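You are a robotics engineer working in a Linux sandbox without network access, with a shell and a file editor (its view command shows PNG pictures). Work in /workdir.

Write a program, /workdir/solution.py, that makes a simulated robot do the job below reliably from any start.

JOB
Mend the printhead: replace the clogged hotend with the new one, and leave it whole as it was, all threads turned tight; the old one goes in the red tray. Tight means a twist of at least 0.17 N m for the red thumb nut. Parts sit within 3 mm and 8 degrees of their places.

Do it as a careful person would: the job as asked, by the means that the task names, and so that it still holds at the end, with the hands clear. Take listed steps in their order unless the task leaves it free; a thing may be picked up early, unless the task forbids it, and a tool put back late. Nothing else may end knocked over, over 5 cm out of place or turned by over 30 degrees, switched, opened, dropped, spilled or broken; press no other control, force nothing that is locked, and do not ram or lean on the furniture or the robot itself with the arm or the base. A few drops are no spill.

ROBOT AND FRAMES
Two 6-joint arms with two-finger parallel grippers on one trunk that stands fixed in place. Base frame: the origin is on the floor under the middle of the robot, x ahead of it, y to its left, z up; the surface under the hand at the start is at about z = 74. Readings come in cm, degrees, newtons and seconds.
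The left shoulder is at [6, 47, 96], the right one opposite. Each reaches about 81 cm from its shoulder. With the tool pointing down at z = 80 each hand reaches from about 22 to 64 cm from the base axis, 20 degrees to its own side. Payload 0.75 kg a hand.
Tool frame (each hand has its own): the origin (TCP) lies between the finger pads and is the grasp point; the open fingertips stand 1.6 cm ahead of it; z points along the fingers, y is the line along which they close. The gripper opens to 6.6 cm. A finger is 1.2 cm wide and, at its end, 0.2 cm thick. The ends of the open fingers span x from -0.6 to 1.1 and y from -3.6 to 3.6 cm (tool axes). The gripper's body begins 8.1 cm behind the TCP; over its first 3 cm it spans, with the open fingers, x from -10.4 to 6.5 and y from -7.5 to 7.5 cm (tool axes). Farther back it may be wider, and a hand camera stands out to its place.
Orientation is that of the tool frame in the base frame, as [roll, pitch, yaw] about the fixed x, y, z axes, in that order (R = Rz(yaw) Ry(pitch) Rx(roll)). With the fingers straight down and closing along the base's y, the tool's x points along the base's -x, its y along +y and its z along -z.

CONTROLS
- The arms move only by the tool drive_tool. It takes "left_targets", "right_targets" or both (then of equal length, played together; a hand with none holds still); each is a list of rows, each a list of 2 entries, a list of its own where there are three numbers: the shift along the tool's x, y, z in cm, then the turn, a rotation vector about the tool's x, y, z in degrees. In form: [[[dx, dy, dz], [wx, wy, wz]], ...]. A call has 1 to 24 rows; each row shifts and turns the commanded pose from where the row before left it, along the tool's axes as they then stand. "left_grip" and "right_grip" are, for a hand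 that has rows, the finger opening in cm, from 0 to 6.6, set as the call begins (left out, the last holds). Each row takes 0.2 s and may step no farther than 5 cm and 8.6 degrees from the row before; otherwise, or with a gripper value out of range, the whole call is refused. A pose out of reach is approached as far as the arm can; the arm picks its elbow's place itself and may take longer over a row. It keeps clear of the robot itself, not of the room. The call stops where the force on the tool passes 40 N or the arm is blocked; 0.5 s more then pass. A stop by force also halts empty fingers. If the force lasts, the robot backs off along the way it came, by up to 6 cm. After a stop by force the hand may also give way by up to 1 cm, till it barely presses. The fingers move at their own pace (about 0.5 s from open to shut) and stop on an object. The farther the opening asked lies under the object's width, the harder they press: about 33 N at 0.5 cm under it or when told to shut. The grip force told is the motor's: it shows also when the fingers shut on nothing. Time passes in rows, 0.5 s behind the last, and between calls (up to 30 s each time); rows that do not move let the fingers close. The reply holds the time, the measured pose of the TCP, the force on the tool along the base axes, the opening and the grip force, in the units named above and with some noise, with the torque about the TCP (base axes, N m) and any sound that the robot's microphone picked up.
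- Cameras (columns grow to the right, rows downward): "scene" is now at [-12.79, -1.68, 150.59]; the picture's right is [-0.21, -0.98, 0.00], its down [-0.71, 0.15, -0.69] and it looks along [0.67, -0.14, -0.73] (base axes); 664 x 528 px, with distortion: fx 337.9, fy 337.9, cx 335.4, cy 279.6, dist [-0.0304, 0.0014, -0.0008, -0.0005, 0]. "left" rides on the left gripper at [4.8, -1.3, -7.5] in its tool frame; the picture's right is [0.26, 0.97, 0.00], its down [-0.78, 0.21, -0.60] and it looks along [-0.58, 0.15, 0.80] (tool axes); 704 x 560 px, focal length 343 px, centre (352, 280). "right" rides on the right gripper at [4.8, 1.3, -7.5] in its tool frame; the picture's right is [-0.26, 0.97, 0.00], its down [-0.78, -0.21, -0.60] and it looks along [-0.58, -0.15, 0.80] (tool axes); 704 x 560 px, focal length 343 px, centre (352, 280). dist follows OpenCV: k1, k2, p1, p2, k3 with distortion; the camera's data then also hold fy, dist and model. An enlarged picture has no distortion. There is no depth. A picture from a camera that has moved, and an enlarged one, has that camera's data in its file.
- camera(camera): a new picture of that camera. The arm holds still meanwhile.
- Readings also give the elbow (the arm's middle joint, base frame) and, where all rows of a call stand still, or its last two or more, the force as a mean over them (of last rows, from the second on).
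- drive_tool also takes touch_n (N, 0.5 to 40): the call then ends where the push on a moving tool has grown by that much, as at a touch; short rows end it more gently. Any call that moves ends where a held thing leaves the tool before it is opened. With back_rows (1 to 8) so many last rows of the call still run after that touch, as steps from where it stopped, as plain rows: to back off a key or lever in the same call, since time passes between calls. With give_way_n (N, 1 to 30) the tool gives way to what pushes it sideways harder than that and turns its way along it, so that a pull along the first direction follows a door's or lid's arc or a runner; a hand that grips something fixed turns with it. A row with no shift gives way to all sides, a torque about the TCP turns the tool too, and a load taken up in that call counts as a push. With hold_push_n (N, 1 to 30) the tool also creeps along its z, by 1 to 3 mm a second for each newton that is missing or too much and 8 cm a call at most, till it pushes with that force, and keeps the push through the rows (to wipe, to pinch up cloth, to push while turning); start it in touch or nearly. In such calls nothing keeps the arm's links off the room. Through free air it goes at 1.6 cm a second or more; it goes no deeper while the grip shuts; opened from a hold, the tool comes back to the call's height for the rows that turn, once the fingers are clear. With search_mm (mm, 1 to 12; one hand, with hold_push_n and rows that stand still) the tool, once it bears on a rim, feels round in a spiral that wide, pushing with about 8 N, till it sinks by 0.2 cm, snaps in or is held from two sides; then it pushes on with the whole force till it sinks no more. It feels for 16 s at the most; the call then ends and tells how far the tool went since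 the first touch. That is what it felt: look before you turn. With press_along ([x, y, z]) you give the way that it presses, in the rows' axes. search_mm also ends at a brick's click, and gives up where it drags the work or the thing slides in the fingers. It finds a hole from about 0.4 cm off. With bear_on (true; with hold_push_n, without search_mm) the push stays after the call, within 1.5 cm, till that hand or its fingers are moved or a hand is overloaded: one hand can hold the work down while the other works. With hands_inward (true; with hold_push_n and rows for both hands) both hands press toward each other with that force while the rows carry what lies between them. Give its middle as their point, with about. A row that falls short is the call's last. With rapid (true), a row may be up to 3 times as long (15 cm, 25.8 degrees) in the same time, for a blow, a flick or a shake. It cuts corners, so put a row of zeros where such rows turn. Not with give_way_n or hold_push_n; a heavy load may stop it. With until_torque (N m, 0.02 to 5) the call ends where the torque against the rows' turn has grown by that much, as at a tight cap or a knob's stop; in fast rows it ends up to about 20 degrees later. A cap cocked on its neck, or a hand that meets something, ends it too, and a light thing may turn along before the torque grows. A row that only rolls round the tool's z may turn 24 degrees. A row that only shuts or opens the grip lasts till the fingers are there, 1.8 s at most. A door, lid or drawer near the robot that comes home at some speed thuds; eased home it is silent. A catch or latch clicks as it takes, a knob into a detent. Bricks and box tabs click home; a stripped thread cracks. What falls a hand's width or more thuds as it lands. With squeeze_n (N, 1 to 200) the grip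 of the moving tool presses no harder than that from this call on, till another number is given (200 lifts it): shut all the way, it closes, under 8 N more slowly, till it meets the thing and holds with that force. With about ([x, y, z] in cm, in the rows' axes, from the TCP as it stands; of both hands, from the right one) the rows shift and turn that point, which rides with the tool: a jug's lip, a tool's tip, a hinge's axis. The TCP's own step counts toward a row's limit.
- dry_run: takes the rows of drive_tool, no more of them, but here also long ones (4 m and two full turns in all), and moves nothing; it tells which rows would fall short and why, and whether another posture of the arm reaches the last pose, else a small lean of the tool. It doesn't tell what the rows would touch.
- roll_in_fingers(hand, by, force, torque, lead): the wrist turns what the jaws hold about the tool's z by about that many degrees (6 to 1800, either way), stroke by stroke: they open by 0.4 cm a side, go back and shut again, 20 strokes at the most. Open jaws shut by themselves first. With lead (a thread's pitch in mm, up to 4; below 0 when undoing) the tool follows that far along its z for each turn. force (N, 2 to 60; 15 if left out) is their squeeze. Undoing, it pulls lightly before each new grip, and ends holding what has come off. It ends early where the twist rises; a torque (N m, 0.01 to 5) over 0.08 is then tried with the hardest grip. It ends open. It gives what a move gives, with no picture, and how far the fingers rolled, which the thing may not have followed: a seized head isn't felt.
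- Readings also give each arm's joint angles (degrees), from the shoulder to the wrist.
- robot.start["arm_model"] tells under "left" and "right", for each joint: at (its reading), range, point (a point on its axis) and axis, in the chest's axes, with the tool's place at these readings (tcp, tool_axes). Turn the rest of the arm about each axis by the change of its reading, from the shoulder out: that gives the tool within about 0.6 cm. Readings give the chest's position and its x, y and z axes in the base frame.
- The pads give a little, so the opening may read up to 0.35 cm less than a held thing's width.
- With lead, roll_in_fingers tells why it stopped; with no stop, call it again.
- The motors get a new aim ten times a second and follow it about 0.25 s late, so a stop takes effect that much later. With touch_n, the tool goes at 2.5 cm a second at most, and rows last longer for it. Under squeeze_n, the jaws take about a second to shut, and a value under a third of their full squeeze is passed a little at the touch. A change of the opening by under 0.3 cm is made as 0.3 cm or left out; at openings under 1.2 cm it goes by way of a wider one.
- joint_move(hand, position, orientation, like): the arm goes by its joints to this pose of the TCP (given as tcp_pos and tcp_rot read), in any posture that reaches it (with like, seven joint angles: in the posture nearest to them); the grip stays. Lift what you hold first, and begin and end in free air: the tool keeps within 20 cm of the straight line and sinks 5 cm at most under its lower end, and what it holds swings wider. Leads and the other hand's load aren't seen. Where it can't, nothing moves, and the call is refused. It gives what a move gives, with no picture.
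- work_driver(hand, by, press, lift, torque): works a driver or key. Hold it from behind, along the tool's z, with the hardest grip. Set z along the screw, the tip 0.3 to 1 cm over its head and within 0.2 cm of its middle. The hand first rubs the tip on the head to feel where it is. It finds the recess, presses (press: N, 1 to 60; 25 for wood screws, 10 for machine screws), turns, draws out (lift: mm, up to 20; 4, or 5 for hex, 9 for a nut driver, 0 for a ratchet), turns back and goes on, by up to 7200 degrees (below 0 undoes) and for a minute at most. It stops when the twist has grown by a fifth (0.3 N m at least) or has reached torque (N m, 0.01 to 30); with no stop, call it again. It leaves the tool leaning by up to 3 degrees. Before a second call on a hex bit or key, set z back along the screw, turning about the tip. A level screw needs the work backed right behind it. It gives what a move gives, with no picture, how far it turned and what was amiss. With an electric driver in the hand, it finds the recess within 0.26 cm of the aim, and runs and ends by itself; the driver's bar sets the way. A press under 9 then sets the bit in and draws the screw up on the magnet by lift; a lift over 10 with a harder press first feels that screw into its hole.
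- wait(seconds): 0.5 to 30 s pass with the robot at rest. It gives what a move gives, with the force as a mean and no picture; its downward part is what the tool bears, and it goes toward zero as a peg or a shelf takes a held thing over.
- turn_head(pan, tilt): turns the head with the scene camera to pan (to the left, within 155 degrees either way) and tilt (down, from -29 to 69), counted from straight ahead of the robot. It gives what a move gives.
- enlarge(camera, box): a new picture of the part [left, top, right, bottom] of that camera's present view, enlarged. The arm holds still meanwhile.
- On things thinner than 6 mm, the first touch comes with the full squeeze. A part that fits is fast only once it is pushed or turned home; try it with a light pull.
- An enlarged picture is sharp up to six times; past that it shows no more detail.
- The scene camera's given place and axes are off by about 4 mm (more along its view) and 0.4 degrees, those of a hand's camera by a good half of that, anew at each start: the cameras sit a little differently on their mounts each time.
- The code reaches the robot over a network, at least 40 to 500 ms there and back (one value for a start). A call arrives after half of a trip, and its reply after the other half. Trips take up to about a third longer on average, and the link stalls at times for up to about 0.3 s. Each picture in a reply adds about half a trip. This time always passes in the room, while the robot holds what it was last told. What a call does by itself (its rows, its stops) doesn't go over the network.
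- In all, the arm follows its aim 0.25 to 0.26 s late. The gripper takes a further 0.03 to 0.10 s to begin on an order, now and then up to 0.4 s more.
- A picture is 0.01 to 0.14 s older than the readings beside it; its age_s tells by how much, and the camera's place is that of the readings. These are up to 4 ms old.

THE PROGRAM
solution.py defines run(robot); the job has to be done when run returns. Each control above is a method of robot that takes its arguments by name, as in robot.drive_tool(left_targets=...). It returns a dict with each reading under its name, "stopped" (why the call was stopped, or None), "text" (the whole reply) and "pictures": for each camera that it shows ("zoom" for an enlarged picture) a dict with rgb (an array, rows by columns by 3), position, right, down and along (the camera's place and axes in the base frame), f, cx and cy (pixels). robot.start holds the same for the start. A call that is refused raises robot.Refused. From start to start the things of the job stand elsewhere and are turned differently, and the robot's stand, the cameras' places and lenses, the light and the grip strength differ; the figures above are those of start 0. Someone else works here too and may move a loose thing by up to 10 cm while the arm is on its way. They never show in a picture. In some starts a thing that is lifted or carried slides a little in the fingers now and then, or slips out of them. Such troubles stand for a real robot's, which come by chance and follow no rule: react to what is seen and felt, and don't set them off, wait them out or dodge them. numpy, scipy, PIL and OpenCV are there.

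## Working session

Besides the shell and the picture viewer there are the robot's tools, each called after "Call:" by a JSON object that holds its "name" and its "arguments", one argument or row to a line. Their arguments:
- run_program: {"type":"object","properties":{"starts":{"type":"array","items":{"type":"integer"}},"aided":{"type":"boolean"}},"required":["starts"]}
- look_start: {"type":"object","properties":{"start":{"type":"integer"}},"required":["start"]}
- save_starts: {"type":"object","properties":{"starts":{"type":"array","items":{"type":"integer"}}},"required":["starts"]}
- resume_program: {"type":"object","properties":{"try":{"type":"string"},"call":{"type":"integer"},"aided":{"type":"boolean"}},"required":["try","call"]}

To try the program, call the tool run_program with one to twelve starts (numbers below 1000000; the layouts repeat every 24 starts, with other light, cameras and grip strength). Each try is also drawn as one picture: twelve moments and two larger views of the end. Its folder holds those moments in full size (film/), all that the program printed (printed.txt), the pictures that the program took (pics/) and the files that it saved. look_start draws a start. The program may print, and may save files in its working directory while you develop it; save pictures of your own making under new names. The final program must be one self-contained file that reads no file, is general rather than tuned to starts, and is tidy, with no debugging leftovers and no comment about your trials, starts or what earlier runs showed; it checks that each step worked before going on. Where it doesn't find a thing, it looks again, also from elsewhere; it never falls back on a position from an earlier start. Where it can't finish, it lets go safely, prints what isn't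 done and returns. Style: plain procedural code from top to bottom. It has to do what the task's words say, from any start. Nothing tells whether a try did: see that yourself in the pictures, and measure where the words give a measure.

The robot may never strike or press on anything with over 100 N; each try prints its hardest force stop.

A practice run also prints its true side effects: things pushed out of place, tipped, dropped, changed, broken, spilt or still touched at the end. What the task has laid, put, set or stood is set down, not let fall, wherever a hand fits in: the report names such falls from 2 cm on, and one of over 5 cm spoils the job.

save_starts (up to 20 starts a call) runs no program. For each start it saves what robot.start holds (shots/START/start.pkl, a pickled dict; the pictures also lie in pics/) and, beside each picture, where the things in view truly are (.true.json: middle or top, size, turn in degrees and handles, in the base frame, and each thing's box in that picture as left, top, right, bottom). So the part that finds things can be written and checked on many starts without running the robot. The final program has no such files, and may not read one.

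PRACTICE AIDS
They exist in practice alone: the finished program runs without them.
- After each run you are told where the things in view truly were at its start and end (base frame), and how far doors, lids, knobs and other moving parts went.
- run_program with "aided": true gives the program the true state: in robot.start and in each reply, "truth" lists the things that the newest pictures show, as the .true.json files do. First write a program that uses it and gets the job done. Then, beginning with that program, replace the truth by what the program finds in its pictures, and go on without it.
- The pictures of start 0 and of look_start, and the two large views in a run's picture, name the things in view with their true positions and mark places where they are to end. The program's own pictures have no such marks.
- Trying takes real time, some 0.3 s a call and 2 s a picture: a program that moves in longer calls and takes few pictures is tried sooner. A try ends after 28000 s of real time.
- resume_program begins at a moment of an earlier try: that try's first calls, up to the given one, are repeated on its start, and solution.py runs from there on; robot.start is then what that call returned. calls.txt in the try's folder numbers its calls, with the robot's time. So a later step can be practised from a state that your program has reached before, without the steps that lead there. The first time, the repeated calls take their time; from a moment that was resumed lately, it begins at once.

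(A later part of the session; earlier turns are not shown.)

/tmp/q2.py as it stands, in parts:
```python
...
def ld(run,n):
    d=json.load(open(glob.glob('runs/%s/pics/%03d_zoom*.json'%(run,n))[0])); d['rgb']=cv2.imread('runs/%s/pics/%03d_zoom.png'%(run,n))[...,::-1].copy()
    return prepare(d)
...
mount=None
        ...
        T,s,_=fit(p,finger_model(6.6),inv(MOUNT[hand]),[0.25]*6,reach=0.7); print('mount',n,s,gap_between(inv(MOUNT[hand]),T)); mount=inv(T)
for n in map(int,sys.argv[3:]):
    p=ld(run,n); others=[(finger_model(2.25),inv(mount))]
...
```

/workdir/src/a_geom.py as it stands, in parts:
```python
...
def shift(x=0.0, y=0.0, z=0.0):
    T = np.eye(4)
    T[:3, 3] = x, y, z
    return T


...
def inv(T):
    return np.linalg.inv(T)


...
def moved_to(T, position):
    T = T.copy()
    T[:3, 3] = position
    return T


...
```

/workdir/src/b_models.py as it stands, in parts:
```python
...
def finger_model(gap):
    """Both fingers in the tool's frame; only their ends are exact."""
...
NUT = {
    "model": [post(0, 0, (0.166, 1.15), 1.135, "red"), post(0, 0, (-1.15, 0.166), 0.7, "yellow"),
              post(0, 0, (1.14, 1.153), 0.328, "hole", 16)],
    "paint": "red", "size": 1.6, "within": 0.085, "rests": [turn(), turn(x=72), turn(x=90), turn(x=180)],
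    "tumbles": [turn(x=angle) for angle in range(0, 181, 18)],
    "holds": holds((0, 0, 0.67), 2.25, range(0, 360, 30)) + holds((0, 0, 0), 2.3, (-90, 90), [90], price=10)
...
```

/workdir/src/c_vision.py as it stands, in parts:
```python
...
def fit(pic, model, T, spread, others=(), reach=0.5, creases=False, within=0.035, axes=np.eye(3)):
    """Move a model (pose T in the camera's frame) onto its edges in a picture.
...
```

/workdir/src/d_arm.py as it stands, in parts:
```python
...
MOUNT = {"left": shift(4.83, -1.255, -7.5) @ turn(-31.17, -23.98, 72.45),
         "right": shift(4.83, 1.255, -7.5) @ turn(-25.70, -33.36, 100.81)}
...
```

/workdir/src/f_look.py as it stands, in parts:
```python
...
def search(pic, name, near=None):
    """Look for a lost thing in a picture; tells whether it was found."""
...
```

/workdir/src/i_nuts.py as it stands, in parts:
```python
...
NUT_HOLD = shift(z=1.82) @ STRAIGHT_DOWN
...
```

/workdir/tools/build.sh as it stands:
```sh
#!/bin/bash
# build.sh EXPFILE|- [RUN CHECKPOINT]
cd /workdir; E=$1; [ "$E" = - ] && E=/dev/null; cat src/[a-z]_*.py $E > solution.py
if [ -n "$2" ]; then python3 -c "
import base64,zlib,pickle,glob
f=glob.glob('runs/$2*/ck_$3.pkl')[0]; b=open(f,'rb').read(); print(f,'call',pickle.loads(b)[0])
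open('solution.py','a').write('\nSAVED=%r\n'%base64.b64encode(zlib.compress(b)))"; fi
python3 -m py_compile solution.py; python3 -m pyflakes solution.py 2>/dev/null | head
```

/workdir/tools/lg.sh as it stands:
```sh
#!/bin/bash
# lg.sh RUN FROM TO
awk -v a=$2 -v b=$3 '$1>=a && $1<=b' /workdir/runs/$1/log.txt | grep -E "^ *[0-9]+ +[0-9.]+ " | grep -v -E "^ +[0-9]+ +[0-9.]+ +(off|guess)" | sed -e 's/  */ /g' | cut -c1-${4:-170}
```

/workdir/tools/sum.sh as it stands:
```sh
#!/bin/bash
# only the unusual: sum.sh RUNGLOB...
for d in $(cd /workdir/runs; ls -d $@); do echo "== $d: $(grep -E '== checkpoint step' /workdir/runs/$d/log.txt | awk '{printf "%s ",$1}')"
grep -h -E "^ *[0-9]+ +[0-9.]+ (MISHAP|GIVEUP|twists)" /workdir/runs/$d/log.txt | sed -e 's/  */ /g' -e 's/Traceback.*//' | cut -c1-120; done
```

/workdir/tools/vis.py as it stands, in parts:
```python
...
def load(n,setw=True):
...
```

View /workdir/view/a.png

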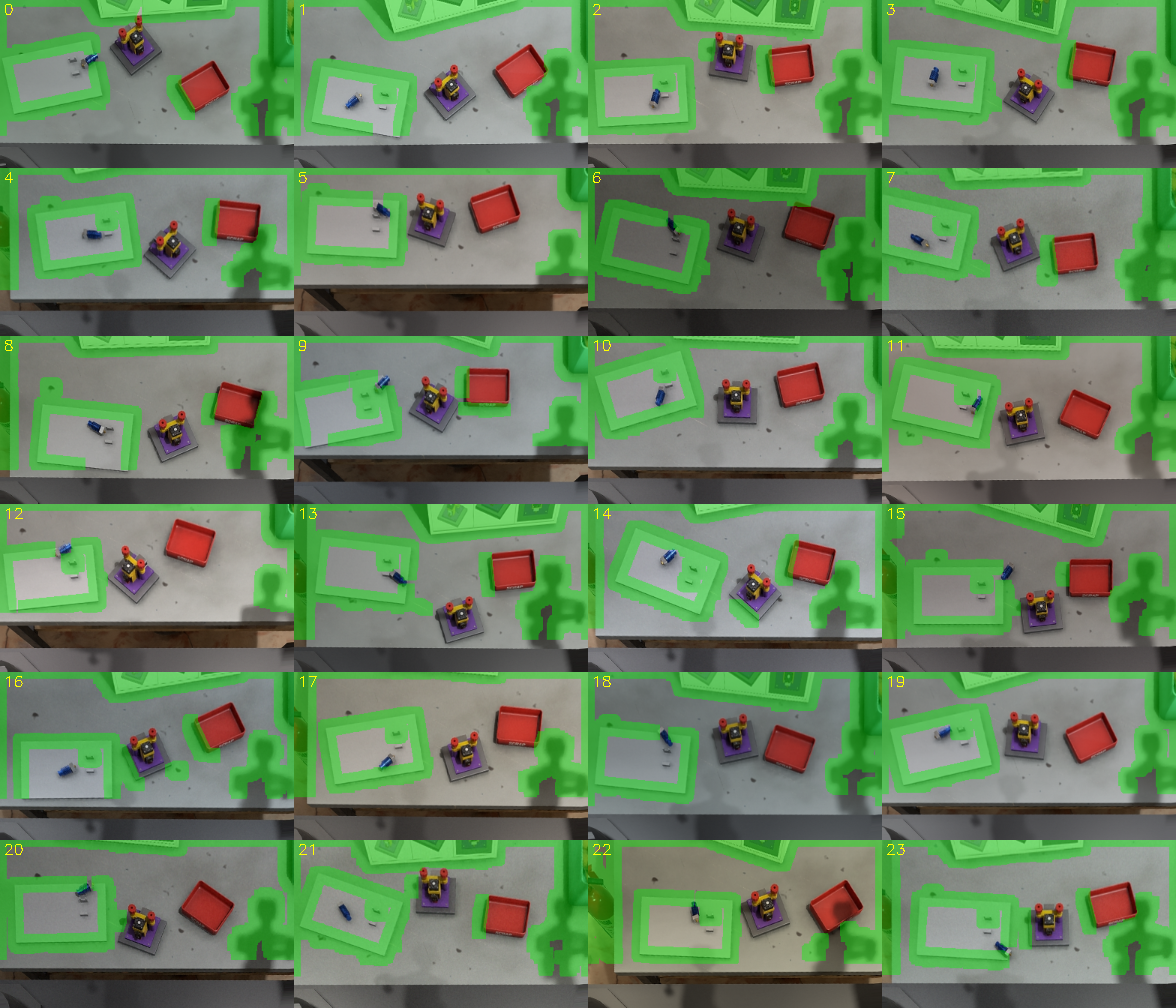

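```bash
cd /workdir && nproc; (timeout 560 python3 -u tools/mock.py 0 1 2 3 4 5 6 7 8 9 10 11 > /tmp/m1.txt 2>&1 &) ; timeout 560 python3 -u tools/mock.py 12 13 14 15 16 17 18 19 20 21 22 23 > /tmp/m2.txt 2>&1; sleep 15; cat /tmp/m1.txt /tmp/m2.txt > /tmp/m3.txt; grep -c mended /tmp/m3.txt; diff <(sed 's/sim.*left over//' /tmp/m0.txt | grep 'cov:' | nl -v0) <(sed 's/sim.*left over//' /tmp/m3.txt | grep 'cov:' | nl -v0); grep -v "drag\|mended\|sim " /tmp/m3.txt | head; tools/build.sh -
```

```text
2
24
1c1
<      0	    [0. 0.] cov:l0/0 old:l32/32 new:l0/0 cov:l0/0 fir:l0/0 sec:l0/0
---
>      0	    [-0. -0.] cov:l0/0 old:l32/32 new:l0/0 cov:l0/0 fir:l0/0 sec:l0/0
3c3
<      2	    [-0.  0.] cov:l0/0 old:l0/0 old:r0/0 new:l0/0 cov:l0/0 fir:l0/0 sec:l0/0
---
>      2	    [-0. -0.] cov:l0/0 old:l0/0 old:r0/0 new:l0/0 cov:l0/0 fir:l0/0 sec:l0/0
6,7c6,7
<      5	    [-0.  0.] cov:l0/0 old:l0/0 old:r8/8 new:l0/0 cov:l0/0 fir:l0/0 sec:l0/0
<      6	    [-0.  0.] cov:l0/0 old:l0/0 old:r8/8 new:l0/0 cov:l0/0 fir:l0/0 sec:l0/0
---
>      5	    [ 0. -0.] cov:l0/0 old:l12/12 old:r8/8 new:l0/0 cov:l0/0 fir:l0/0 sec:l0/0
>      6	    [-0.  0.] cov:l0/0 old:l0/0 old:r0/0 new:l0/0 cov:l0/0 fir:l0/0 sec:l0/0
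10,11c10,11
<      9	    [ 0.17 -2.23] cov:l0/0 old:l8/8 old:r0/0 new:l0/0 cov:l0/0 fir:l0/0 sec:l0/0
<     10	    [-0.  0.] cov:l0/0 old:l12/12 old:r0/0 new:l0/0 cov:l0/0 fir:l0/0 sec:l0/0
---
>      9	    [ 0.17 -2.23] cov:l0/0 old:l9/9 old:r0/0 new:l0/0 cov:l0/0 fir:l0/0 sec:l0/0
>     10	    [-0.  0.] cov:l0/0 old:l0/0 old:r9/9 new:l0/0 cov:l0/0 fir:l0/0 sec:l0/0
15c15
<     14	    [-0.  0.] cov:l8/8 old:r0/0 new:l8/8 cov:l8/8 fir:r0/0 sec:r0/0
---
>     14	    [ 0. -0.] cov:l8/8 old:r0/0 new:l8/8 cov:l8/8 fir:r0/0 sec:r0/0
18c18
<     17	    [-0.58 -1.91] cov:r0/0 old:r0/0 new:l0/0 cov:r0/0 fir:l0/0 sec:r0/0
---
>     17	    [-0.58 -1.91] cov:l0/0 old:r0/0 new:l0/0 cov:l0/0 fir:l0/0 sec:r0/0
20c20
<     19	    [0. 0.] cov:l0/0 old:l0/0 old:r0/0 new:l0/0 cov:l0/0 fir:l0/0 sec:l0/0
---
>     19	    [-0. -0.] cov:l0/0 old:l0/0 old:r0/0 new:l0/0 cov:l0/0 fir:l0/0 sec:l0/0
22c22
<     21	    [-0. -0.] cov:l8/8 old:l8/8 old:r0/0 new:l0/0 cov:l8/8 fir:l0/0 sec:l0/0
---
>     21	    [ 0. -0.] cov:l0/0 old:l0/0 old:r0/0 new:l0/0 cov:l0/0 fir:l0/0 sec:l0/0
```

Call:
{"name": "run_program", "arguments": {
  "starts": [86,93,76],
  "aided": true
}}

```text
start 86: the program ran to its end; ended at 699 s after 475 calls; force stops 0; side effects: none; picture: runs/039_start86/film.png
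truly, at the start (base frame, cm): printhead middle [39.6, -1.2, 77.1], turned -131.0 degrees; new hotend middle [50.8, 27.2, 75.7], turned -136.0 degrees; fan cover middle [39.5, -1.1, 78.1], turned -131.0 degrees; red thumb nut middle [42.7, 0.2, 80.6], turned -131.0 degrees; red thumb nut middle [38.7, -4.5, 80.6], turned -131.0 degrees; clogged hotend middle [38.9, -0.6, 77.4], turned -131.0 degrees; red tray top [49.5, -19.5, 74.4], turned -103.0 degrees; red tray middle [49.5, -19.5, 75.2], turned -103.0 degrees; spares board middle [47.2, 27.7, 75.1], turned -111.0 degrees
truly, at the end (base frame, cm): printhead middle [40.5, -1.2, 77.1], turned -155.0 degrees; new hotend middle [40.1, -0.4, 77.4], turned -155.0 degrees; fan cover middle [40.5, -1.1, 78.1], turned -155.0 degrees; red thumb nut middle [43.9, -1.1, 80.6], turned 43.0 degrees; red thumb nut middle [38.3, -3.8, 80.6], turned 39.0 degrees; clogged hotend middle [49.0, -19.6, 75.5], turned -163.0 degrees; red tray top [49.5, -19.5, 74.4], turned -103.0 degrees; spares board middle [47.2, 27.7, 75.1], turned -111.0 degrees; red tray middle [49.5, -19.5, 75.2], turned -103.0 degrees
The printhead is mended.

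start 93: the program ran to its end; ended at 852 s after 488 calls; force stops 0; side effects: none; picture: runs/039_start93/film.png
truly, at the start (base frame, cm): printhead middle [51.3, 8.2, 77.1], turned -92.0 degrees; new hotend middle [45.6, 38.1, 75.7], turned 121.0 degrees; fan cover middle [51.1, 8.2, 78.1], turned -92.0 degrees; red thumb nut middle [52.8, 11.2, 80.6], turned -92.0 degrees; red thumb nut middle [52.5, 5.1, 80.6], turned -92.0 degrees; clogged hotend middle [50.3, 8.2, 77.4], turned -92.0 degrees; red tray top [43.7, -15.0, 74.4], turned -99.0 degrees; red tray middle [43.7, -15.0, 75.2], turned -99.0 degrees; spares board middle [45.3, 36.4, 75.1], turned -109.0 degrees; printhead leaflet middle [72.6, 9.5, 87.3], turned -87.0 degrees
truly, at the end (base frame, cm): printhead middle [49.9, 7.1, 77.1], turned -97.0 degrees; new hotend middle [48.9, 7.3, 77.4], turned -98.0 degrees; fan cover middle [49.8, 7.1, 78.1], turned -97.0 degrees; red thumb nut middle [51.7, 10.0, 80.6], turned 91.0 degrees; red thumb nut middle [50.9, 3.8, 80.6], turned 93.0 degrees; clogged hotend middle [43.5, -14.7, 75.5], turned -39.0 degrees; red tray top [43.7, -15.0, 74.4], turned -99.0 degrees; spares board middle [45.3, 36.4, 75.1], turned -109.0 degrees; orange t-shirt middle [61.1, -47.2, 77.6], its own corners (two of the hem, then the upper outer ends) [[61.5, -55.1, 74.5], [60.7, -47.9, 74.5], [70.9, -42.3, 74.5], [53.4, -52.7, 74.5]], the middle of its top edge [63.3, -38.8, 74.9], 21% lying open; red tray middle [43.7, -15.0, 75.2], turned -99.0 degrees; laundry bin middle [62.0, -47.5, 78.2], turned 0.0 degrees
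The printhead is mended.

start 76: the program ran to its end; ended at 933 s after 466 calls; force stops 0; side effects: none; picture: runs/039_start76/film.png
truly, at the start (base frame, cm): printhead middle [40.8, -1.1, 77.1], turned -42.0 degrees; new hotend middle [46.0, 24.2, 75.7], turned 175.0 degrees; fan cover middle [40.7, -1.3, 78.1], turned -42.0 degrees; red thumb nut middle [39.5, 2.0, 80.6], turned -42.0 degrees; red thumb nut middle [44.1, -2.2, 80.6], turned -42.0 degrees; clogged hotend middle [40.2, -1.9, 77.4], turned -42.0 degrees; red tray top [50.2, -23.0, 74.4], turned -96.0 degrees; red tray middle [50.2, -23.0, 75.2], turned -96.0 degrees; spares board middle [46.4, 27.0, 75.1], turned -82.0 degrees
truly, at the end (base frame, cm): printhead middle [39.8, -1.2, 77.1], turned -67.0 degrees; new hotend middle [38.9, -1.6, 77.4], turned -67.0 degrees; fan cover middle [39.7, -1.3, 78.1], turned -67.0 degrees; red thumb nut middle [39.9, 2.2, 80.6], turned 88.0 degrees; red thumb nut middle [42.3, -3.6, 80.6], turned 159.0 degrees; clogged hotend middle [50.1, -22.7, 75.5], turned -66.0 degrees; red tray top [50.2, -23.0, 74.4], turned -96.0 degrees; spares board middle [46.4, 27.0, 75.1], turned -82.0 degrees; red tray middle [50.2, -23.0, 75.2], turned -96.0 degrees
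Trying again: the new hotend is not where it was.
The printhead is mended.
```

```bash
cd /workdir; tools/sum.sh '039*'; for s in 86 76; do for n in $(grep twists runs/039_start$s/log.txt | awk '{print $1}'); do echo "-- $s"; tools/lg.sh 039_start$s $((n-17)) $((n+3)) 150; done; done
```

```text
== 039_start76: 13 22 26 96 150 173 198 246 281 368 443 458 466 
 206 440.4 MISHAP the new hotend is not where it was 
 365 737.2 twists [0.22 0.22 0.22 0.28]
 440 888.3 twists [-0.06 0.22 0.27 0.41]
== 039_start86: 13 22 26 103 164 189 218 253 289 364 451 467 475 
 361 545.5 twists [0.22 0.08 0.28]
 448 669.9 twists [ 0.05 -0.03 0.21 0.31]
== 039_start93: 14 24 29 99 154 177 229 263 295 383 464 480 488 
 380 669.6 twists [0.05 0.03 0.23 0.36]
 461 810.6 twists [0.03 0.02 0.22 0.33]
-- 86
 344 518.0 r 4 {'right_grip': 3.25} pos [41.69 -3.02 84.52] spin 163 F [1.8, 2.5, -3.9] Tz -0.01 gap 3.24 0N 
 345 521.6 r 14 pos [41.71 -2.76 85.06] spin -163 F [4.3, 5.4, -2.0] Tz -0.04 gap 3.24 0N 
 346 521.6 [p074]
 346 521.6 measure printhead printhead 0.97 innov [-0.05 0.06 -0.01 -0.09 0.05 0.01] [38.65 -4.51 73.99]
 346 521.6 measure first nut printhead 1.00 innov [ 0. 0.01 -0.11 0. -0. -0. ] ('home', [-0.03, 0.0, 0.26, 0.0, 0.0, 132.42])
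 347 522.7 r 1 pos [41.64 -3.04 84.34] spin -163 F [9.9, 10.6, -1.5] Tz -0.03 gap 3.24 0N 
 348 524.1 r 4 pos [41.79 -3.25 82.49] spin -163 F [-0.2, 0.4, 2.8] Tz 0.00 gap 3.24 0N 
 349 525.0 r 1 pos [41.77 -3.18 82.58] spin -163 F [-6.9, -8.9, 0.4] Tz 0.02 gap 3.24 0N 
 349 525.0 height 0.27
 350 528.8 r 15 {'squeeze_n': 200, 'until_torque': 0.12, 'right_grip': 0.0} pos [41.65 -3.02 82.45] spin 163 F [1.2, 0.7, 3.4] Tz 0.08 gap 2.18 33N 
 351 531.2 r 4 {'right_grip': 3.25} pos [41.6 -3.09 84.1 ] spin 163 F [1.2, 3.0, -5.3] Tz 0.02 gap 3.28 0N 
 352 534.7 r 14 pos [41.71 -2.76 84.85] spin -162 F [5.4, 6.4, -0.7] Tz 0.05 gap 3.28 0N 
 353 534.7 [p075]
 353 534.7 measure printhead printhead 0.98 innov [-0.02 0.01 0.01 -0.2 -0.17 -0.22] [38.61 -4.5 74.01]
 353 534.7 measure first nut printhead 0.99 innov [ 0.02 0.01 -0.04 0. -0. -0. ] ('home', [-0.05, 0.01, 0.22, 0.0, -0.0, 132.4])
 354 535.8 r 1 pos [41.64 -2.82 84.59] spin -163 F [8.1, 10.1, -0.7] Tz 0.00 gap 3.28 0N 
 355 536.6 r 1 pos [41.81 -3.07 84.37] spin -163 F [4.3, 6.5, -2.0] Tz 0.02 gap 3.28 0N 
 356 538.0 r 4 pos [41.64 -3.3 82.23] spin -163 F [-1.2, -0.7, 2.5] Tz -0.03 gap 3.28 0N 
 357 539.0 r 1 pos [41.56 -3.35 82.08] spin -163 F [6.0, 6.5, -3.2] Tz -0.01 gap 3.28 0N 
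 358 539.8 r 1 pos [41.67 -3.03 82.67] spin -163 F [6.5, 8.0, -3.2] Tz -0.03 gap 3.28 0N 
 358 539.8 height 0.19
 359 543.6 r 15 {'squeeze_n': 200, 'until_torque': 0.12, 'right_grip': 0.0} pos [41.36 -3.06 82.81] spin 59 F [1.6, 2.0, 4.5] Tz -0.02 gap 2.18 33N st
 360 544.7 r 1 pos [41.35 -3.05 82.81] spin 65 F [0.8, 1.1, 0.9] Tz 0.12 gap 2.18 33N 
 361 545.5 r 1 pos [41.33 -3.01 82.82] spin 84 F [2.1, 1.2, 0.1] Tz 0.32 gap 2.18 33N 
 361 545.5 twists [0.22 0.08 0.28]
 362 546.3 r 1 {'right_grip': 3.25} pos [41.32 -3.02 82.82] spin 87 F [-4.9, -5.4, -0.6] Tz -0.01 gap 3.28 0N 
 363 547.9 r 5 pos [41.35 -2.94 86.44] spin 87 F [1.4, 2.9, -4.1] Tz 0.00 gap 3.28 0N 
 364 547.9 [p076]
 364 547.9 measure printhead printhead 0.00 innov [ 0. 0. 0. -0. -0. 0.] [38.61 -4.52 74. ]
 364 547.9 measure printhead printhead 0.93 innov [ 0. -0. 0.07 -0.21 -0.12 -0.09] [38.11 -3.18 74.07]
 364 547.9 measure first nut printhead 0.92 innov [-0.04 -0.02 -0.18 0. 0. -0. ] ('home', [-0.01, -0.01, 0.04, -0.0, 0.0, 132.47])
 364 547.9 == checkpoint step10 cpu 26 tighten the first nut
 364 547.9 hold second nut right 2.25 0.01 lean 0.00 0.00 [35.95 -5.76 80.55] tilt 0.00 0.00
-- 86
 431 651.8 r 1 pos [35.89 -5.97 82.33] spin 163 F [-2.9, -3.8, 1.6] Tz 0.01 gap 2.20 34N 
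 432 653.6 r 4 {'right_grip': 3.25} pos [35.95 -6.04 84.02] spin 163 F [1.2, 1.6, -4.4] Tz -0.01 gap 3.20 0N 
 433 657.0 r 14 pos [36.26 -5.88 84.46] spin -163 F [6.4, 8.1, -2.0] Tz 0.03 gap 3.20 0N 
 434 657.0 [p087]
 434 657.0 measure printhead printhead 0.98 innov [-0. 0.05 0.04 -0.06 0.19 0.04] [38.16 -3.43 74.04]
 434 657.0 measure second nut printhead 0.97 innov [ 0.02 0.01 -0.06 0. -0. 0. ] ('home', [-0.03, -0.0, 0.12, 0.0, 0.0, 152.71])
 435 658.2 r 1 pos [36.04 -6.04 84.26] spin -163 F [3.3, 5.0, -2.3] Tz -0.07 gap 3.20 0N 
 436 659.6 r 4 pos [36.03 -6.04 82.54] spin -163 F [0.2, 1.4, 2.4] Tz -0.02 gap 3.20 0N 
 436 659.6 height 0.09
 437 660.6 r 1 {'squeeze_n': 200, 'right_grip': 0.0} pos [36.01 -6.02 82.52] spin -163 F [-2.5, -3.5, 3.7] Tz -0.03 gap 2.18 33N 
 438 661.4 r 1 pos [36.01 -6.04 82.52] spin -155 F [-2.9, -2.9, 1.2] Tz 0.01 gap 2.18 33N 
 439 662.2 r 1 pos [36.02 -6.11 82.5 ] spin -132 F [-0.2, -1.3, 8.4] Tz 0.04 gap 2.18 33N 
 440 663.0 r 1 pos [36.01 -6.19 82.48] spin -110 F [-2.4, -3.3, 6.4] Tz 0.05 gap 2.18 33N 
 441 663.8 r 1 pos [35.97 -6.25 82.49] spin -87 F [-2.6, -3.2, 5.5] Tz 0.07 gap 2.18 33N 
 442 664.9 r 1 pos [35.91 -6.28 82.49] spin -63 F [-2.7, -4.3, 9.7] Tz 0.02 gap 2.18 33N 
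 443 665.6 r 1 pos [35.83 -6.29 82.48] spin -40 F [-0.3, -2.6, 10.8] Tz 0.10 gap 2.18 33N 
 444 666.5 r 1 pos [35.75 -6.3 82.46] spin -19 F [-1.6, -2.2, 13.0] Tz 0.02 gap 2.18 33N 
 445 667.4 r 1 pos [35.69 -6.24 82.46] spin 4 F [-2.6, -3.4, 10.6] Tz 0.08 gap 2.18 33N 
 446 668.3 r 1 pos [35.62 -6.19 82.45] spin 28 F [-2.6, -4.5, 9.4] Tz 0.00 gap 2.18 33N 
 447 669.1 r 1 pos [35.63 -6.12 82.46] spin 49 F [-5.6, -7.0, 4.7] Tz 0.24 gap 2.18 33N 
 448 669.9 r 1 pos [35.68 -6.1 82.45] spin 58 F [-3.1, -5.5, 7.8] Tz 0.34 gap 2.18 33N 
 448 669.9 twists [ 0.05 -0.03 0.21 0.31]
 449 670.9 r 1 {'right_grip': 3.25} pos [35.68 -6.08 82.17] spin 60 F [-1.8, -1.1, 1.6] Tz 0.03 gap 3.28 0N 
 450 672.5 r 5 pos [35.72 -6.11 85.71] spin 60 F [-0.1, 2.1, -4.2] Tz -0.02 gap 3.28 0N 
 451 672.5 [p088]
 451 672.5 measure printhead printhead 0.96 innov [ 0.36 -0.15 -0.03 -0.4 -0.25 0.11] [37.74 -3.45 73.97]
 451 672.5 measure second nut printhead 0.97 innov [-0.02 -0.04 -0.17 -0. 0. 0. ] ('home', [0.01, 0.03, -0.04, -0.0, 0.0, 152.69])
 451 672.5 == checkpoint step11 cpu 29 tighten the second nut
 451 672.5 drag right 3.00 lean 0.00 by [2.74 1.97 0. ] clear 3.25 3.25 0.15
-- 76
 348 716.0 l 4 pos [37.17 0.65 82.41] spin 163 F [-0.8, 0.7, 2.0] Tz -0.06 gap 3.21 0N 
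 349 717.2 l 1 pos [37.24 0.9 82.22] spin 163 F [2.0, -2.0, -4.0] Tz 0.03 gap 3.21 0N 
 350 718.4 l 1 pos [37.45 0.75 82.53] spin 163 F [0.6, -1.3, -3.5] Tz 0.00 gap 3.21 0N 
 350 718.4 height 0.11
 351 719.8 l 1 {'squeeze_n': 200, 'left_grip': 0.0} pos [37.4 0.63 82.68] spin 163 F [3.1, -5.6, 0.4] Tz 0.02 gap 2.18 33N 
 352 721.0 l 1 pos [37.38 0.61 82.67] spin 156 F [6.1, -10.0, 0.7] Tz 0.03 gap 2.18 33N 
 353 722.3 l 1 pos [37.28 0.62 82.67] spin 133 F [4.9, -7.3, -0.3] Tz 0.03 gap 2.18 33N 
 354 723.5 l 1 pos [37.21 0.66 82.67] spin 110 F [2.5, -6.1, -0.4] Tz 0.09 gap 2.18 33N 
 355 724.7 l 1 pos [37.17 0.71 82.65] spin 89 F [2.1, -5.2, 0.1] Tz 0.02 gap 2.18 33N 
 356 726.0 l 1 pos [37.22 0.81 82.64] spin 66 F [-0.8, -0.6, -0.3] Tz 0.03 gap 2.18 34N 
 357 727.2 l 1 pos [37.27 0.91 82.64] spin 43 F [0.0, 1.5, -0.4] Tz 0.04 gap 2.18 33N 
 358 728.4 l 1 pos [37.36 0.94 82.64] spin 20 F [-7.2, 10.3, -2.1] Tz 0.04 gap 2.18 33N 
 359 729.7 l 1 pos [37.6 1.04 82.65] spin -3 F [-0.2, 0.6, -2.1] Tz 0.06 gap 2.18 33N 
 360 730.9 l 1 pos [37.71 1.05 82.65] spin -26 F [-0.4, 2.2, -1.8] Tz 0.04 gap 2.18 33N 
 361 732.1 l 1 pos [37.75 0.93 82.84] spin -49 F [2.0, -0.8, -3.2] Tz 0.15 gap 2.18 33N 
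 362 733.3 l 1 pos [38.23 1.15 82.83] spin -65 F [3.0, -2.5, -2.8] Tz 0.25 gap 2.18 33N 
 363 734.6 l 1 pos [38.35 1.25 82.79] spin -73 F [4.6, -3.9, -2.1] Tz 0.25 gap 2.18 33N 
 364 736.0 l 1 pos [38.26 1.35 82.8 ] spin -82 F [-1.1, 5.5, -4.1] Tz 0.25 gap 2.18 33N 
 365 737.2 l 1 pos [38.36 1.31 82.8 ] spin -89 F [-0.6, 4.3, -1.8] Tz 0.31 gap 2.18 34N 
 365 737.2 twists [0.22 0.22 0.22 0.28]
 366 738.8 l 1 {'left_grip': 3.25} pos [37.54 0.68 82.86] spin -92 F [0.2, 0.7, -3.3] Tz 0.00 gap 3.28 0N 
 367 740.8 l 5 pos [37.51 0.72 86.41] spin -92 F [2.4, -1.9, -3.4] Tz 0.02 gap 3.28 0N 
 368 740.8 [p078]
 368 740.8 measure printhead printhead 0.07 innov [0.21 0.13 0.33 1.78 0.15 0.09] [38.79 -2.46 74.33]
 368 740.8 measure printhead printhead 0.85 innov [-0.01 0. 0.06 -0.16 -0.16 -0. ] [38.17 -2.13 74.06]
 368 740.8 measure first nut printhead 0.99 innov [0.01 0.06 0.05 0. 0. 0. ] ('home', [-0.03, 0.04, 0.14, 0.0, 0.0, 45.04])
 368 740.8 == checkpoint step10 cpu 43 tighten the first nut
 368 740.8 hold second nut right 2.25 0.01 lean 0.00 0.00 [40.53 -4.51 80.55] tilt 0.00 0.00
-- 76
 423 863.5 r 15 {'squeeze_n': 200, 'until_torque': 0.12, 'right_grip': 0.0} pos [40.39 -4.92 82.59] spin 163 F [-3.3, -3.4, 2.6] Tz 0.06 gap 2.19 33N 
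 424 865.5 r 4 {'right_grip': 3.25} pos [40.42 -4.91 84.34] spin 163 F [0.6, 1.3, -4.5] Tz -0.05 gap 3.30 0N 
 425 869.3 r 14 pos [40.6 -4.87 84.77] spin -163 F [-0.1, 0.0, -2.2] Tz -0.05 gap 3.30 0N 
 426 869.3 [p089]
 426 869.3 measure printhead printhead 0.88 innov [ 0. 0. 0.01 -0.01 0.11 -0.09] [38.2 -2.44 74.01]
 426 869.3 measure second nut printhead 0.99 innov [-0.01 -0. -0.1 -0. -0. -0. ] ('home', [-0.05, 0.06, 0.18, 0.0, -0.0, 70.7])
 427 872.3 r 5 pos [40.51 -4.82 82.56] spin -163 F [0.5, 1.5, 2.0] Tz -0.04 gap 3.30 0N 
 427 872.3 height 0.16
 428 873.7 r 1 {'squeeze_n': 200, 'right_grip': 0.0} pos [40.5 -4.79 82.55] spin -163 F [1.4, 1.2, 3.3] Tz 0.00 gap 2.19 33N 
 429 874.9 r 1 pos [40.51 -4.81 82.55] spin -155 F [-2.3, -1.6, 2.0] Tz 0.06 gap 2.19 33N 
 430 876.1 r 1 pos [40.54 -4.85 82.54] spin -132 F [-0.9, -2.3, 2.8] Tz 0.00 gap 2.19 33N 
 431 877.4 r 1 pos [40.53 -4.92 82.56] spin -109 F [-3.4, -4.8, 2.1] Tz 0.00 gap 2.19 33N 
 432 878.6 r 1 pos [40.52 -4.96 82.54] spin -86 F [-2.8, -4.1, 9.4] Tz 0.06 gap 2.19 33N 
 433 879.9 r 1 pos [40.48 -4.98 82.53] spin -63 F [-3.5, -3.7, 9.0] Tz 0.04 gap 2.19 33N 
 434 881.1 r 1 pos [40.43 -4.98 82.52] spin -41 F [-2.2, -2.0, 12.2] Tz 0.03 gap 2.19 33N 
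 435 882.3 r 1 pos [40.37 -4.99 82.49] spin -17 F [2.0, 1.6, 11.2] Tz 0.06 gap 2.19 33N 
 436 883.5 r 1 pos [40.32 -4.96 82.49] spin 6 F [-2.0, -3.2, 5.8] Tz 0.03 gap 2.19 33N 
 437 884.7 r 1 pos [40.27 -4.91 82.51] spin 29 F [-2.2, -2.8, 2.9] Tz -0.03 gap 2.19 33N 
 438 885.9 r 1 pos [40.27 -4.87 82.5 ] spin 51 F [0.2, -0.4, 9.4] Tz 0.25 gap 2.18 33N 
 439 887.1 r 1 pos [40.28 -4.85 82.47] spin 58 F [0.7, -0.3, 6.7] Tz 0.30 gap 2.18 33N 
 440 888.3 r 1 pos [40.29 -4.84 82.47] spin 63 F [3.4, 3.8, 9.8] Tz 0.44 gap 2.19 33N 
 440 888.3 twists [-0.06 0.22 0.27 0.41]
 441 889.8 r 1 {'right_grip': 3.25} pos [40.31 -4.85 82.47] spin 65 F [0.9, 0.4, 2.4] Tz 0.01 gap 3.30 0N 
 442 891.8 r 5 pos [40.34 -4.94 86.08] spin 66 F [0.9, 1.1, -4.7] Tz -0.01 gap 3.30 0N 
 443 891.8 [p090]
 443 891.8 measure printhead printhead 0.98 innov [ 0.07 -0.13 -0.01 -0.05 -0.67 -0.12] [38.09 -2.56 73.99]
 443 891.8 measure second nut printhead 0.88 innov [-0.07 0. -0.19 0. 0. -0. ] ('home', [-0.07, -0.0, -0.0, 0.0, 0.0, 70.74])
 443 891.8 == checkpoint step11 cpu 46 tighten the second nut
 443 891.8 drag right 3.00 lean 0.00 by [2.63 0.68 0. ] clear 4.00 4.00 0.06
```

```bash
cd /workdir && cat > tools/yaw.py <<'E'
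# printhead yaw/position changes between pictures
import glob,pickle,sys,re,numpy as np
for d in sorted(sum((glob.glob('/workdir/runs/'+g) for g in sys.argv[1:]),[])):
    step={};s=1
    for l in open(d+'/log.txt'):
        m=re.search(r'\[p(\d+)\]',l)
        if m: step[int(m.group(1))]=(s,l.split()[0])
        m=re.search(r'checkpoint step(\d+)',l)
        if m: s=int(m.group(1))+1
    G={n:pickle.load(open(d+'/p%03d.pkl'%n,'rb'))['world']['guess'][12:] for n in step}
    out=[]
    for n in sorted(G)[:-1]:
        e=G[n+1]-G[n]
        if step[n][0]>3 and abs(e[2])>3: out.append('s%d@%s:%.0f'%(*step[n],e[2]))
    print(d.split('/')[-1],*out)
E
python3 tools/yaw.py '034*' '036*' '039*'; grep -h twists runs/03[46]*/log.txt | sed 's/.*twists//' | tr '\n' ' '
```

```text
034_start45
034_start48 s12@454:-6
034_start49
034_start50
034_start51
034_start53 s10@358:3 s12@486:-5 s12@502:5
034_start54
034_start55
034_start56
034_start57
034_start58
034_start59
036_start60
036_start61
036_start62
036_start63
036_start64
036_start65
036_start66
036_start67
036_start68
036_start69 s10@405:-5
036_start70
036_start71
039_start76 s4@30:-3 s10@368:-24 s12@447:6
039_start86 s4@85:-4 s10@364:-22
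039_start93 s12@468:-4
 [0.03 0.21 0.27 0.29]  [0.22 0.35]  [0.01 0.04 0.14 0.32]  [0.22 0.35]  [-0.02  0.09  0.21  0.31]  [0.   0.02 0.22 0.38]  [-0.03  0.04  0.24  0.29]  [ 0.   -0.01  0.17  0.32]  [0.   0.06 0.21 0.3 ]  [0.   0.05 0.27 0.35]  [0.08 0.02 0.19 0.35]  [0.03 0.05 0.15 0.29]  [0.01 0.23 0.24 0.29]  [0.01 0.02 0.17 0.36]  [0.01 0.06 0.24 0.36]  [0.22 0.35]  [0.01 0.01 0.14 0.36]  [0.22 0.37]  [0.03 0.04 0.27 0.38]  [0.01 0.01 0.19 0.36]  [-0.04 -0.01  0.02  0.3 ]  [-0.01  0.03  0.27  0.35]  [0.09 0.27 0.14 0.41]  [0.01 0.02 0.18 0.32]  [0.03 0.   0.21 0.33]  [-0.01  0.02  0.2   0.3 ]  [ 0.04 -0.01  0.16  0.41]  [0.22 0.33]  [0.22 0.24 0.28]  [-0.02 -0.01  0.15  0.37]  [0.01 0.03 0.08 0.31]  [0.18 0.23 0.21 0.34]  [0.01 0.01 0.26 0.29]  [0.03 0.   0.2  0.34]  [0.02 0.21 0.27 0.39]  [ 0.01 -0.01  0.12  0.32]  [0.   0.07 0.15 0.39]  [0.22 0.29]  [0.01 0.   0.2  0.38]  [-0.04  0.    0.08  0.36]  [ 0.01 -0.03  0.01  0.32]  [0.02 0.18 0.24 0.32]  [0.01 0.03 0.19 0.28]  [-0.04  0.02  0.22  0.34]  [0.02 0.   0.04 0.29]  [0.03 0.   0.18 0.37]  [-0.02  0.05  0.25  0.41]  [ 0.01 -0.01  0.18  0.35] 
```

```bash
cd /workdir && python3 tools/nutoff.py '039*'; n=$(grep "hold first nut" runs/039_start93/log.txt | head -1 | awk '{print $1}'); awk -v a=$n '$1>=a && $1<=a+17' runs/039_start93/log.txt | sed 's/  */ /g' | cut -c1-190; cat > /tmp/q5.py <<'E'
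s=open('/tmp/q2.py').read(); exec(s[:s.index('for n in map(int')])
for n,h in zip(map(int,sys.argv[3::2]),map(float,sys.argv[4::2])):
    p=ld(run,n); others=[(finger_model(3.25 if h<5 else 6.6),inv(mount))]
    tl=p['pose']@inv(MOUNT[hand])
    T0=inv(mount)@shift(z=h)@inv(NUT_HOLD)
    F=fit(p,NUT['model'],T0,[.5,.5,.5,5,5,1],others,0.5,within=NUT['within'])
    G=fit(p,NUT['model'],moved_to(T0,F[0][:3,3]),[.5,.5,.5,.05,.05,.05],others,0.1,within=NUT['within'])
    print(n,'tool',tl[:3,3],'x',tl[:3,0],'nut',(tl@mount@G[0])[:3,3],G[1])
E
python3 /tmp/q5.py 038_start93 left 395 3.5 403 6 405 3 412 0 428 3.5 436 6 438 3 445 0 461 3.5 469 6 471 3 478 0
```

```text
039_start76 [ 4.   -0.09  0.02 -0.    0.04  0.2  -0.05 -0.01  0.03 75.15]
039_start76 [ 2.    0.02  0.02  0.16  0.04  0.12 -0.06  0.03 -0.03 75.15]
039_start86 [ 2.    0.07 -0.07  0.07  0.07  0.14 -0.03  0.03 -0.16 75.15]
039_start86 [ 3.   -0.06  0.03  0.12  0.13  0.13  0.11  0.01 -0.02 75.08]
039_start93 [ 4.   -0.1  -0.05 -0.1   0.04  0.14  0.02 -0.02  0.34 75.24]
039_start93 [ 4.    0.08  0.09  0.05  0.05  0.21 -0.21  0.    0.29 75.25]
[ 3.17 -0.01  0.01  0.05  0.06  0.16 -0.04  0.01  0.07 75.17] [0.9  0.07 0.05 0.08 0.03 0.04 0.1  0.02 0.18 0.06]
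 295 530.2 [p067]
 295 530.2 measure printhead printhead 0.99 innov [ 0. 0. 0.03 -0.01 0.04 0. ] [44.56 10.83 74.03]
 295 530.2 measure cover printhead 0.86 innov [ 0. -0. -0.04 0.76 0.01 0.09] ('home', [0.04, 0.03, -0.04, 1.06, -0.34, -0.11])
 295 530.2 == checkpoint step9 cpu 28 fit the cover
 295 530.2 hold first nut left 2.25 0.01 lean 0.00 0.00 [45.92 13.93 80.55] tilt 0.00 0.00
 296 532.0 l 1 pos [43.26 10.82 84.09] spin 44 F [0.8, 0.2, -4.4] Tz 0.03 gap 4.44 0N 
 296 532.0 off [-0. -0.01 -0.09 0.01 -0.06 0.08] play [0.11 0.9 0.46 0.17 0.26 0.22] sag [-0.14 0.68 -0.44 -0.36 0.58 0.73]
 297 534.7 l 9 {'left_grip': 6.6} pos [33.79 15.34 84.32] spin -10 F [6.7, -5.8, -2.1] Tz 0.02 gap 6.60 0N 
 297 534.7 off [-0.08 -0.1 -0.32 0.01 -0.36 -0.04] play [0.11 0.89 0.46 0.17 0.25 0.22] sag [-0.14 0.64 -0.45 -0.36 0.61 0.73]
 298 535.8 l 1 {'left_grip': 6.6} pos [33.82 15.59 82.77] spin -11 F [0.0, -0.2, 3.1] Tz 0.00 gap 6.60 0N 
 298 535.8 off [ 0.12 0.05 0.18 -0.08 0.15 0.4 ] play [0.11 0.88 0.46 0.17 0.26 0.22] sag [-0.03 0.26 -0.44 -0.36 0.68 0.82]
 299 535.8 [p068]
 299 535.8 measure first nut table 1.00 innov [0.04 0.21 0.09 0. 0. 0. ] [33.88 15.68 75.23]
 300 538.1 l 1 {'left_grip': 3.25} pos [33.82 15.69 79.83] spin -11 F [0.2, -0.2, 2.9] Tz -0.01 gap 3.28 0N 
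 300 538.1 off [ 0.04 -0.05 0.21 0.13 0.07 -0.02] play [0.11 0.86 0.46 0.17 0.25 0.22] sag [-0.06 0.32 -0.31 -0.49 0.56 0.82]
 301 538.1 [p069]
 301 538.1 measure first nut table 1.00 innov [-0.02 0.03 0.02 0. 0. 0. ] [33.85 15.71 75.24]
 302 539.8 l 1 pos [33.86 15.82 79.22] spin -11 F [-0.2, 0.2, 3.0] Tz 0.02 gap 3.28 0N 
 302 539.8 off [ 0.1 0.06 0.05 -0.11 0.14 0.15] play [0.11 0.85 0.45 0.15 0.25 0.22] sag [-0.06 0.44 -0.24 -0.39 0.41 0.82]
 303 541.7 l 5 pos [33.89 15.81 77.01] spin -11 F [-0.7, 0.7, 2.6] Tz 0.00 gap 3.28 0N 
 303 541.7 off [ 0.07 0.08 0.05 -0.13 0.29 0.08] play [0.11 0.85 0.45 0.14 0.25 0.22] sag [-0.06 0.44 -0.19 -0.48 0.41 0.82]
 304 542.8 l 1 pos [33.98 15.64 77.08] spin -11 F [3.0, -2.1, -3.8] Tz -0.03 gap 3.28 0N 
 304 542.8 off [-0.13 0.08 -0.02 -0.25 -0.31 0.14] play [0.11 0.84 0.45 0.15 0.25 0.22] sag [-0.08 0.5 -0.25 -0.63 0.54 0.82]
 305 543.9 l 1 pos [33.86 15.6 77.17] spin -11 F [4.5, -4.2, -4.1] Tz -0.02 gap 3.28 0N 
 305 543.9 off [-0.1 -0.05 -0.1 0.13 -0.3 -0.24] play [0.11 0.84 0.46 0.16 0.25 0.22] sag [-0.07 0.5 -0.26 -0.74 0.41 0.82]
 306 544.9 l 1 pos [33.84 15.65 77.19] spin -11 F [-1.3, 0.7, 0.2] Tz 0.03 gap 3.28 0N 
 307 546.4 l 1 {'squeeze_n': 22, 'left_grip': 0.0} pos [33.9 15.62 77.19] spin -11 F [-1.8, 1.7, -0.1] Tz 0.02 gap 2.24 20N 
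 308 547.9 l 3 pos [33.99 15.5 78.35] spin -10 F [0.4, 0.1, -4.3] Tz -0.01 gap 2.24 19N 
 308 547.9 off [-0.15 0.02 -0.16 -0.03 0. -0.03] pressing play [0.11 0.84 0.46 0.16 0.27 0.22] sag [-0.07 0.5 -0.26 -0.63 0.35 0.82]
 309 549.6 l 4 pos [33.8 15.72 80.46] spin -11 F [0.0, -0.8, -5.0] Tz 0.01 gap 2.24 19N 
 309 549.6 off [ 0.13 -0.04 -0.08 0.07 0.31 -0.03] play [0.11 0.84 0.46 0.16 0.27 0.22] sag [-0.07 0.5 -0.26 -0.63 0.35 0.82]
 310 549.6 [p070]
 310 549.6 measure first nut left 0.91 innov [ 0.08 -0.11 -0.22 0. -0. -0. ] [33.83 15.69 78.27]
 311 552.2 l 4 pos [33.84 15.51 85.43] spin -11 F [-1.5, -0.2, -5.1] Tz -0.05 gap 2.24 19N 
 311 552.2 off [-0.18 -0.07 -0.11 -0.01 -0.37 0.22] play [0.11 0.83 0.46 0.16 0.24 0.22] sag [-0.07 0.44 -0.26 -0.63 0.55 0.82]
 312 554.2 l 6 pos [45.97 14.17 85.26] spin -11 F [-7.4, 5.8, -0.3] Tz 0.02 gap 2.24 20N 
 312 554.2 off [ 0.15 0.19 0.31 0.41 0.39 -0. ] play [0.11 0.82 0.44 0.16 0.25 0.22] sag [-0.07 0.41 -0.38 -0.63 0.44 0.82]
mount 20 1.0 [-0.35  0.08  0.54  0.06  0.1  -0.09]
395 tool [34.1  15.58 80.53] x [-0.83 -0.56  0.04] nut [34.17 15.54 75.22] 1.0
403 tool [34.34 15.81 82.95] x [-0.57  0.82 -0.  ] nut [34.1  15.59 75.33] 1.0
405 tool [34.24 15.89 80.08] x [-0.56  0.83 -0.  ] nut [34.21 15.66 75.24] 1.0
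412 tool [34.15 15.99 80.22] x [-0.56  0.83  0.01] nut [34.26 15.77 78.26] 0.8894472361809045
428 tool [34.25 15.54 80.13] x [-0.83 -0.56  0.03] nut [34.25 15.49 75.22] 0.9825581395348837
436 tool [34.55 15.42 83.15] x [-0.55  0.83 -0.01] nut [34.14 15.49 75.32] 1.0
438 tool [34.33 15.74 80.11] x [-0.56  0.83 -0.  ] nut [34.23 15.6  75.27] 1.0
445 tool [34.15 15.9  80.24] x [-0.56  0.83  0.  ] nut [34.32 15.58 78.36] 0.835
461 tool [34.15 15.52 80.05] x [-0.83 -0.56  0.03] nut [34.24 15.63 75.15] 0.9510869565217391
469 tool [34.45 15.72 82.96] x [-0.55  0.83 -0.01] nut [34.13 15.62 75.31] 1.0
471 tool [34.25 15.8  80.12] x [-0.56  0.83 -0.  ] nut [34.24 15.69 75.22] 1.0
478 tool [34.48 15.94 80.2 ] x [-0.56  0.83 -0.01] nut [34.5  15.84 78.18] 0.8994974874371859
```

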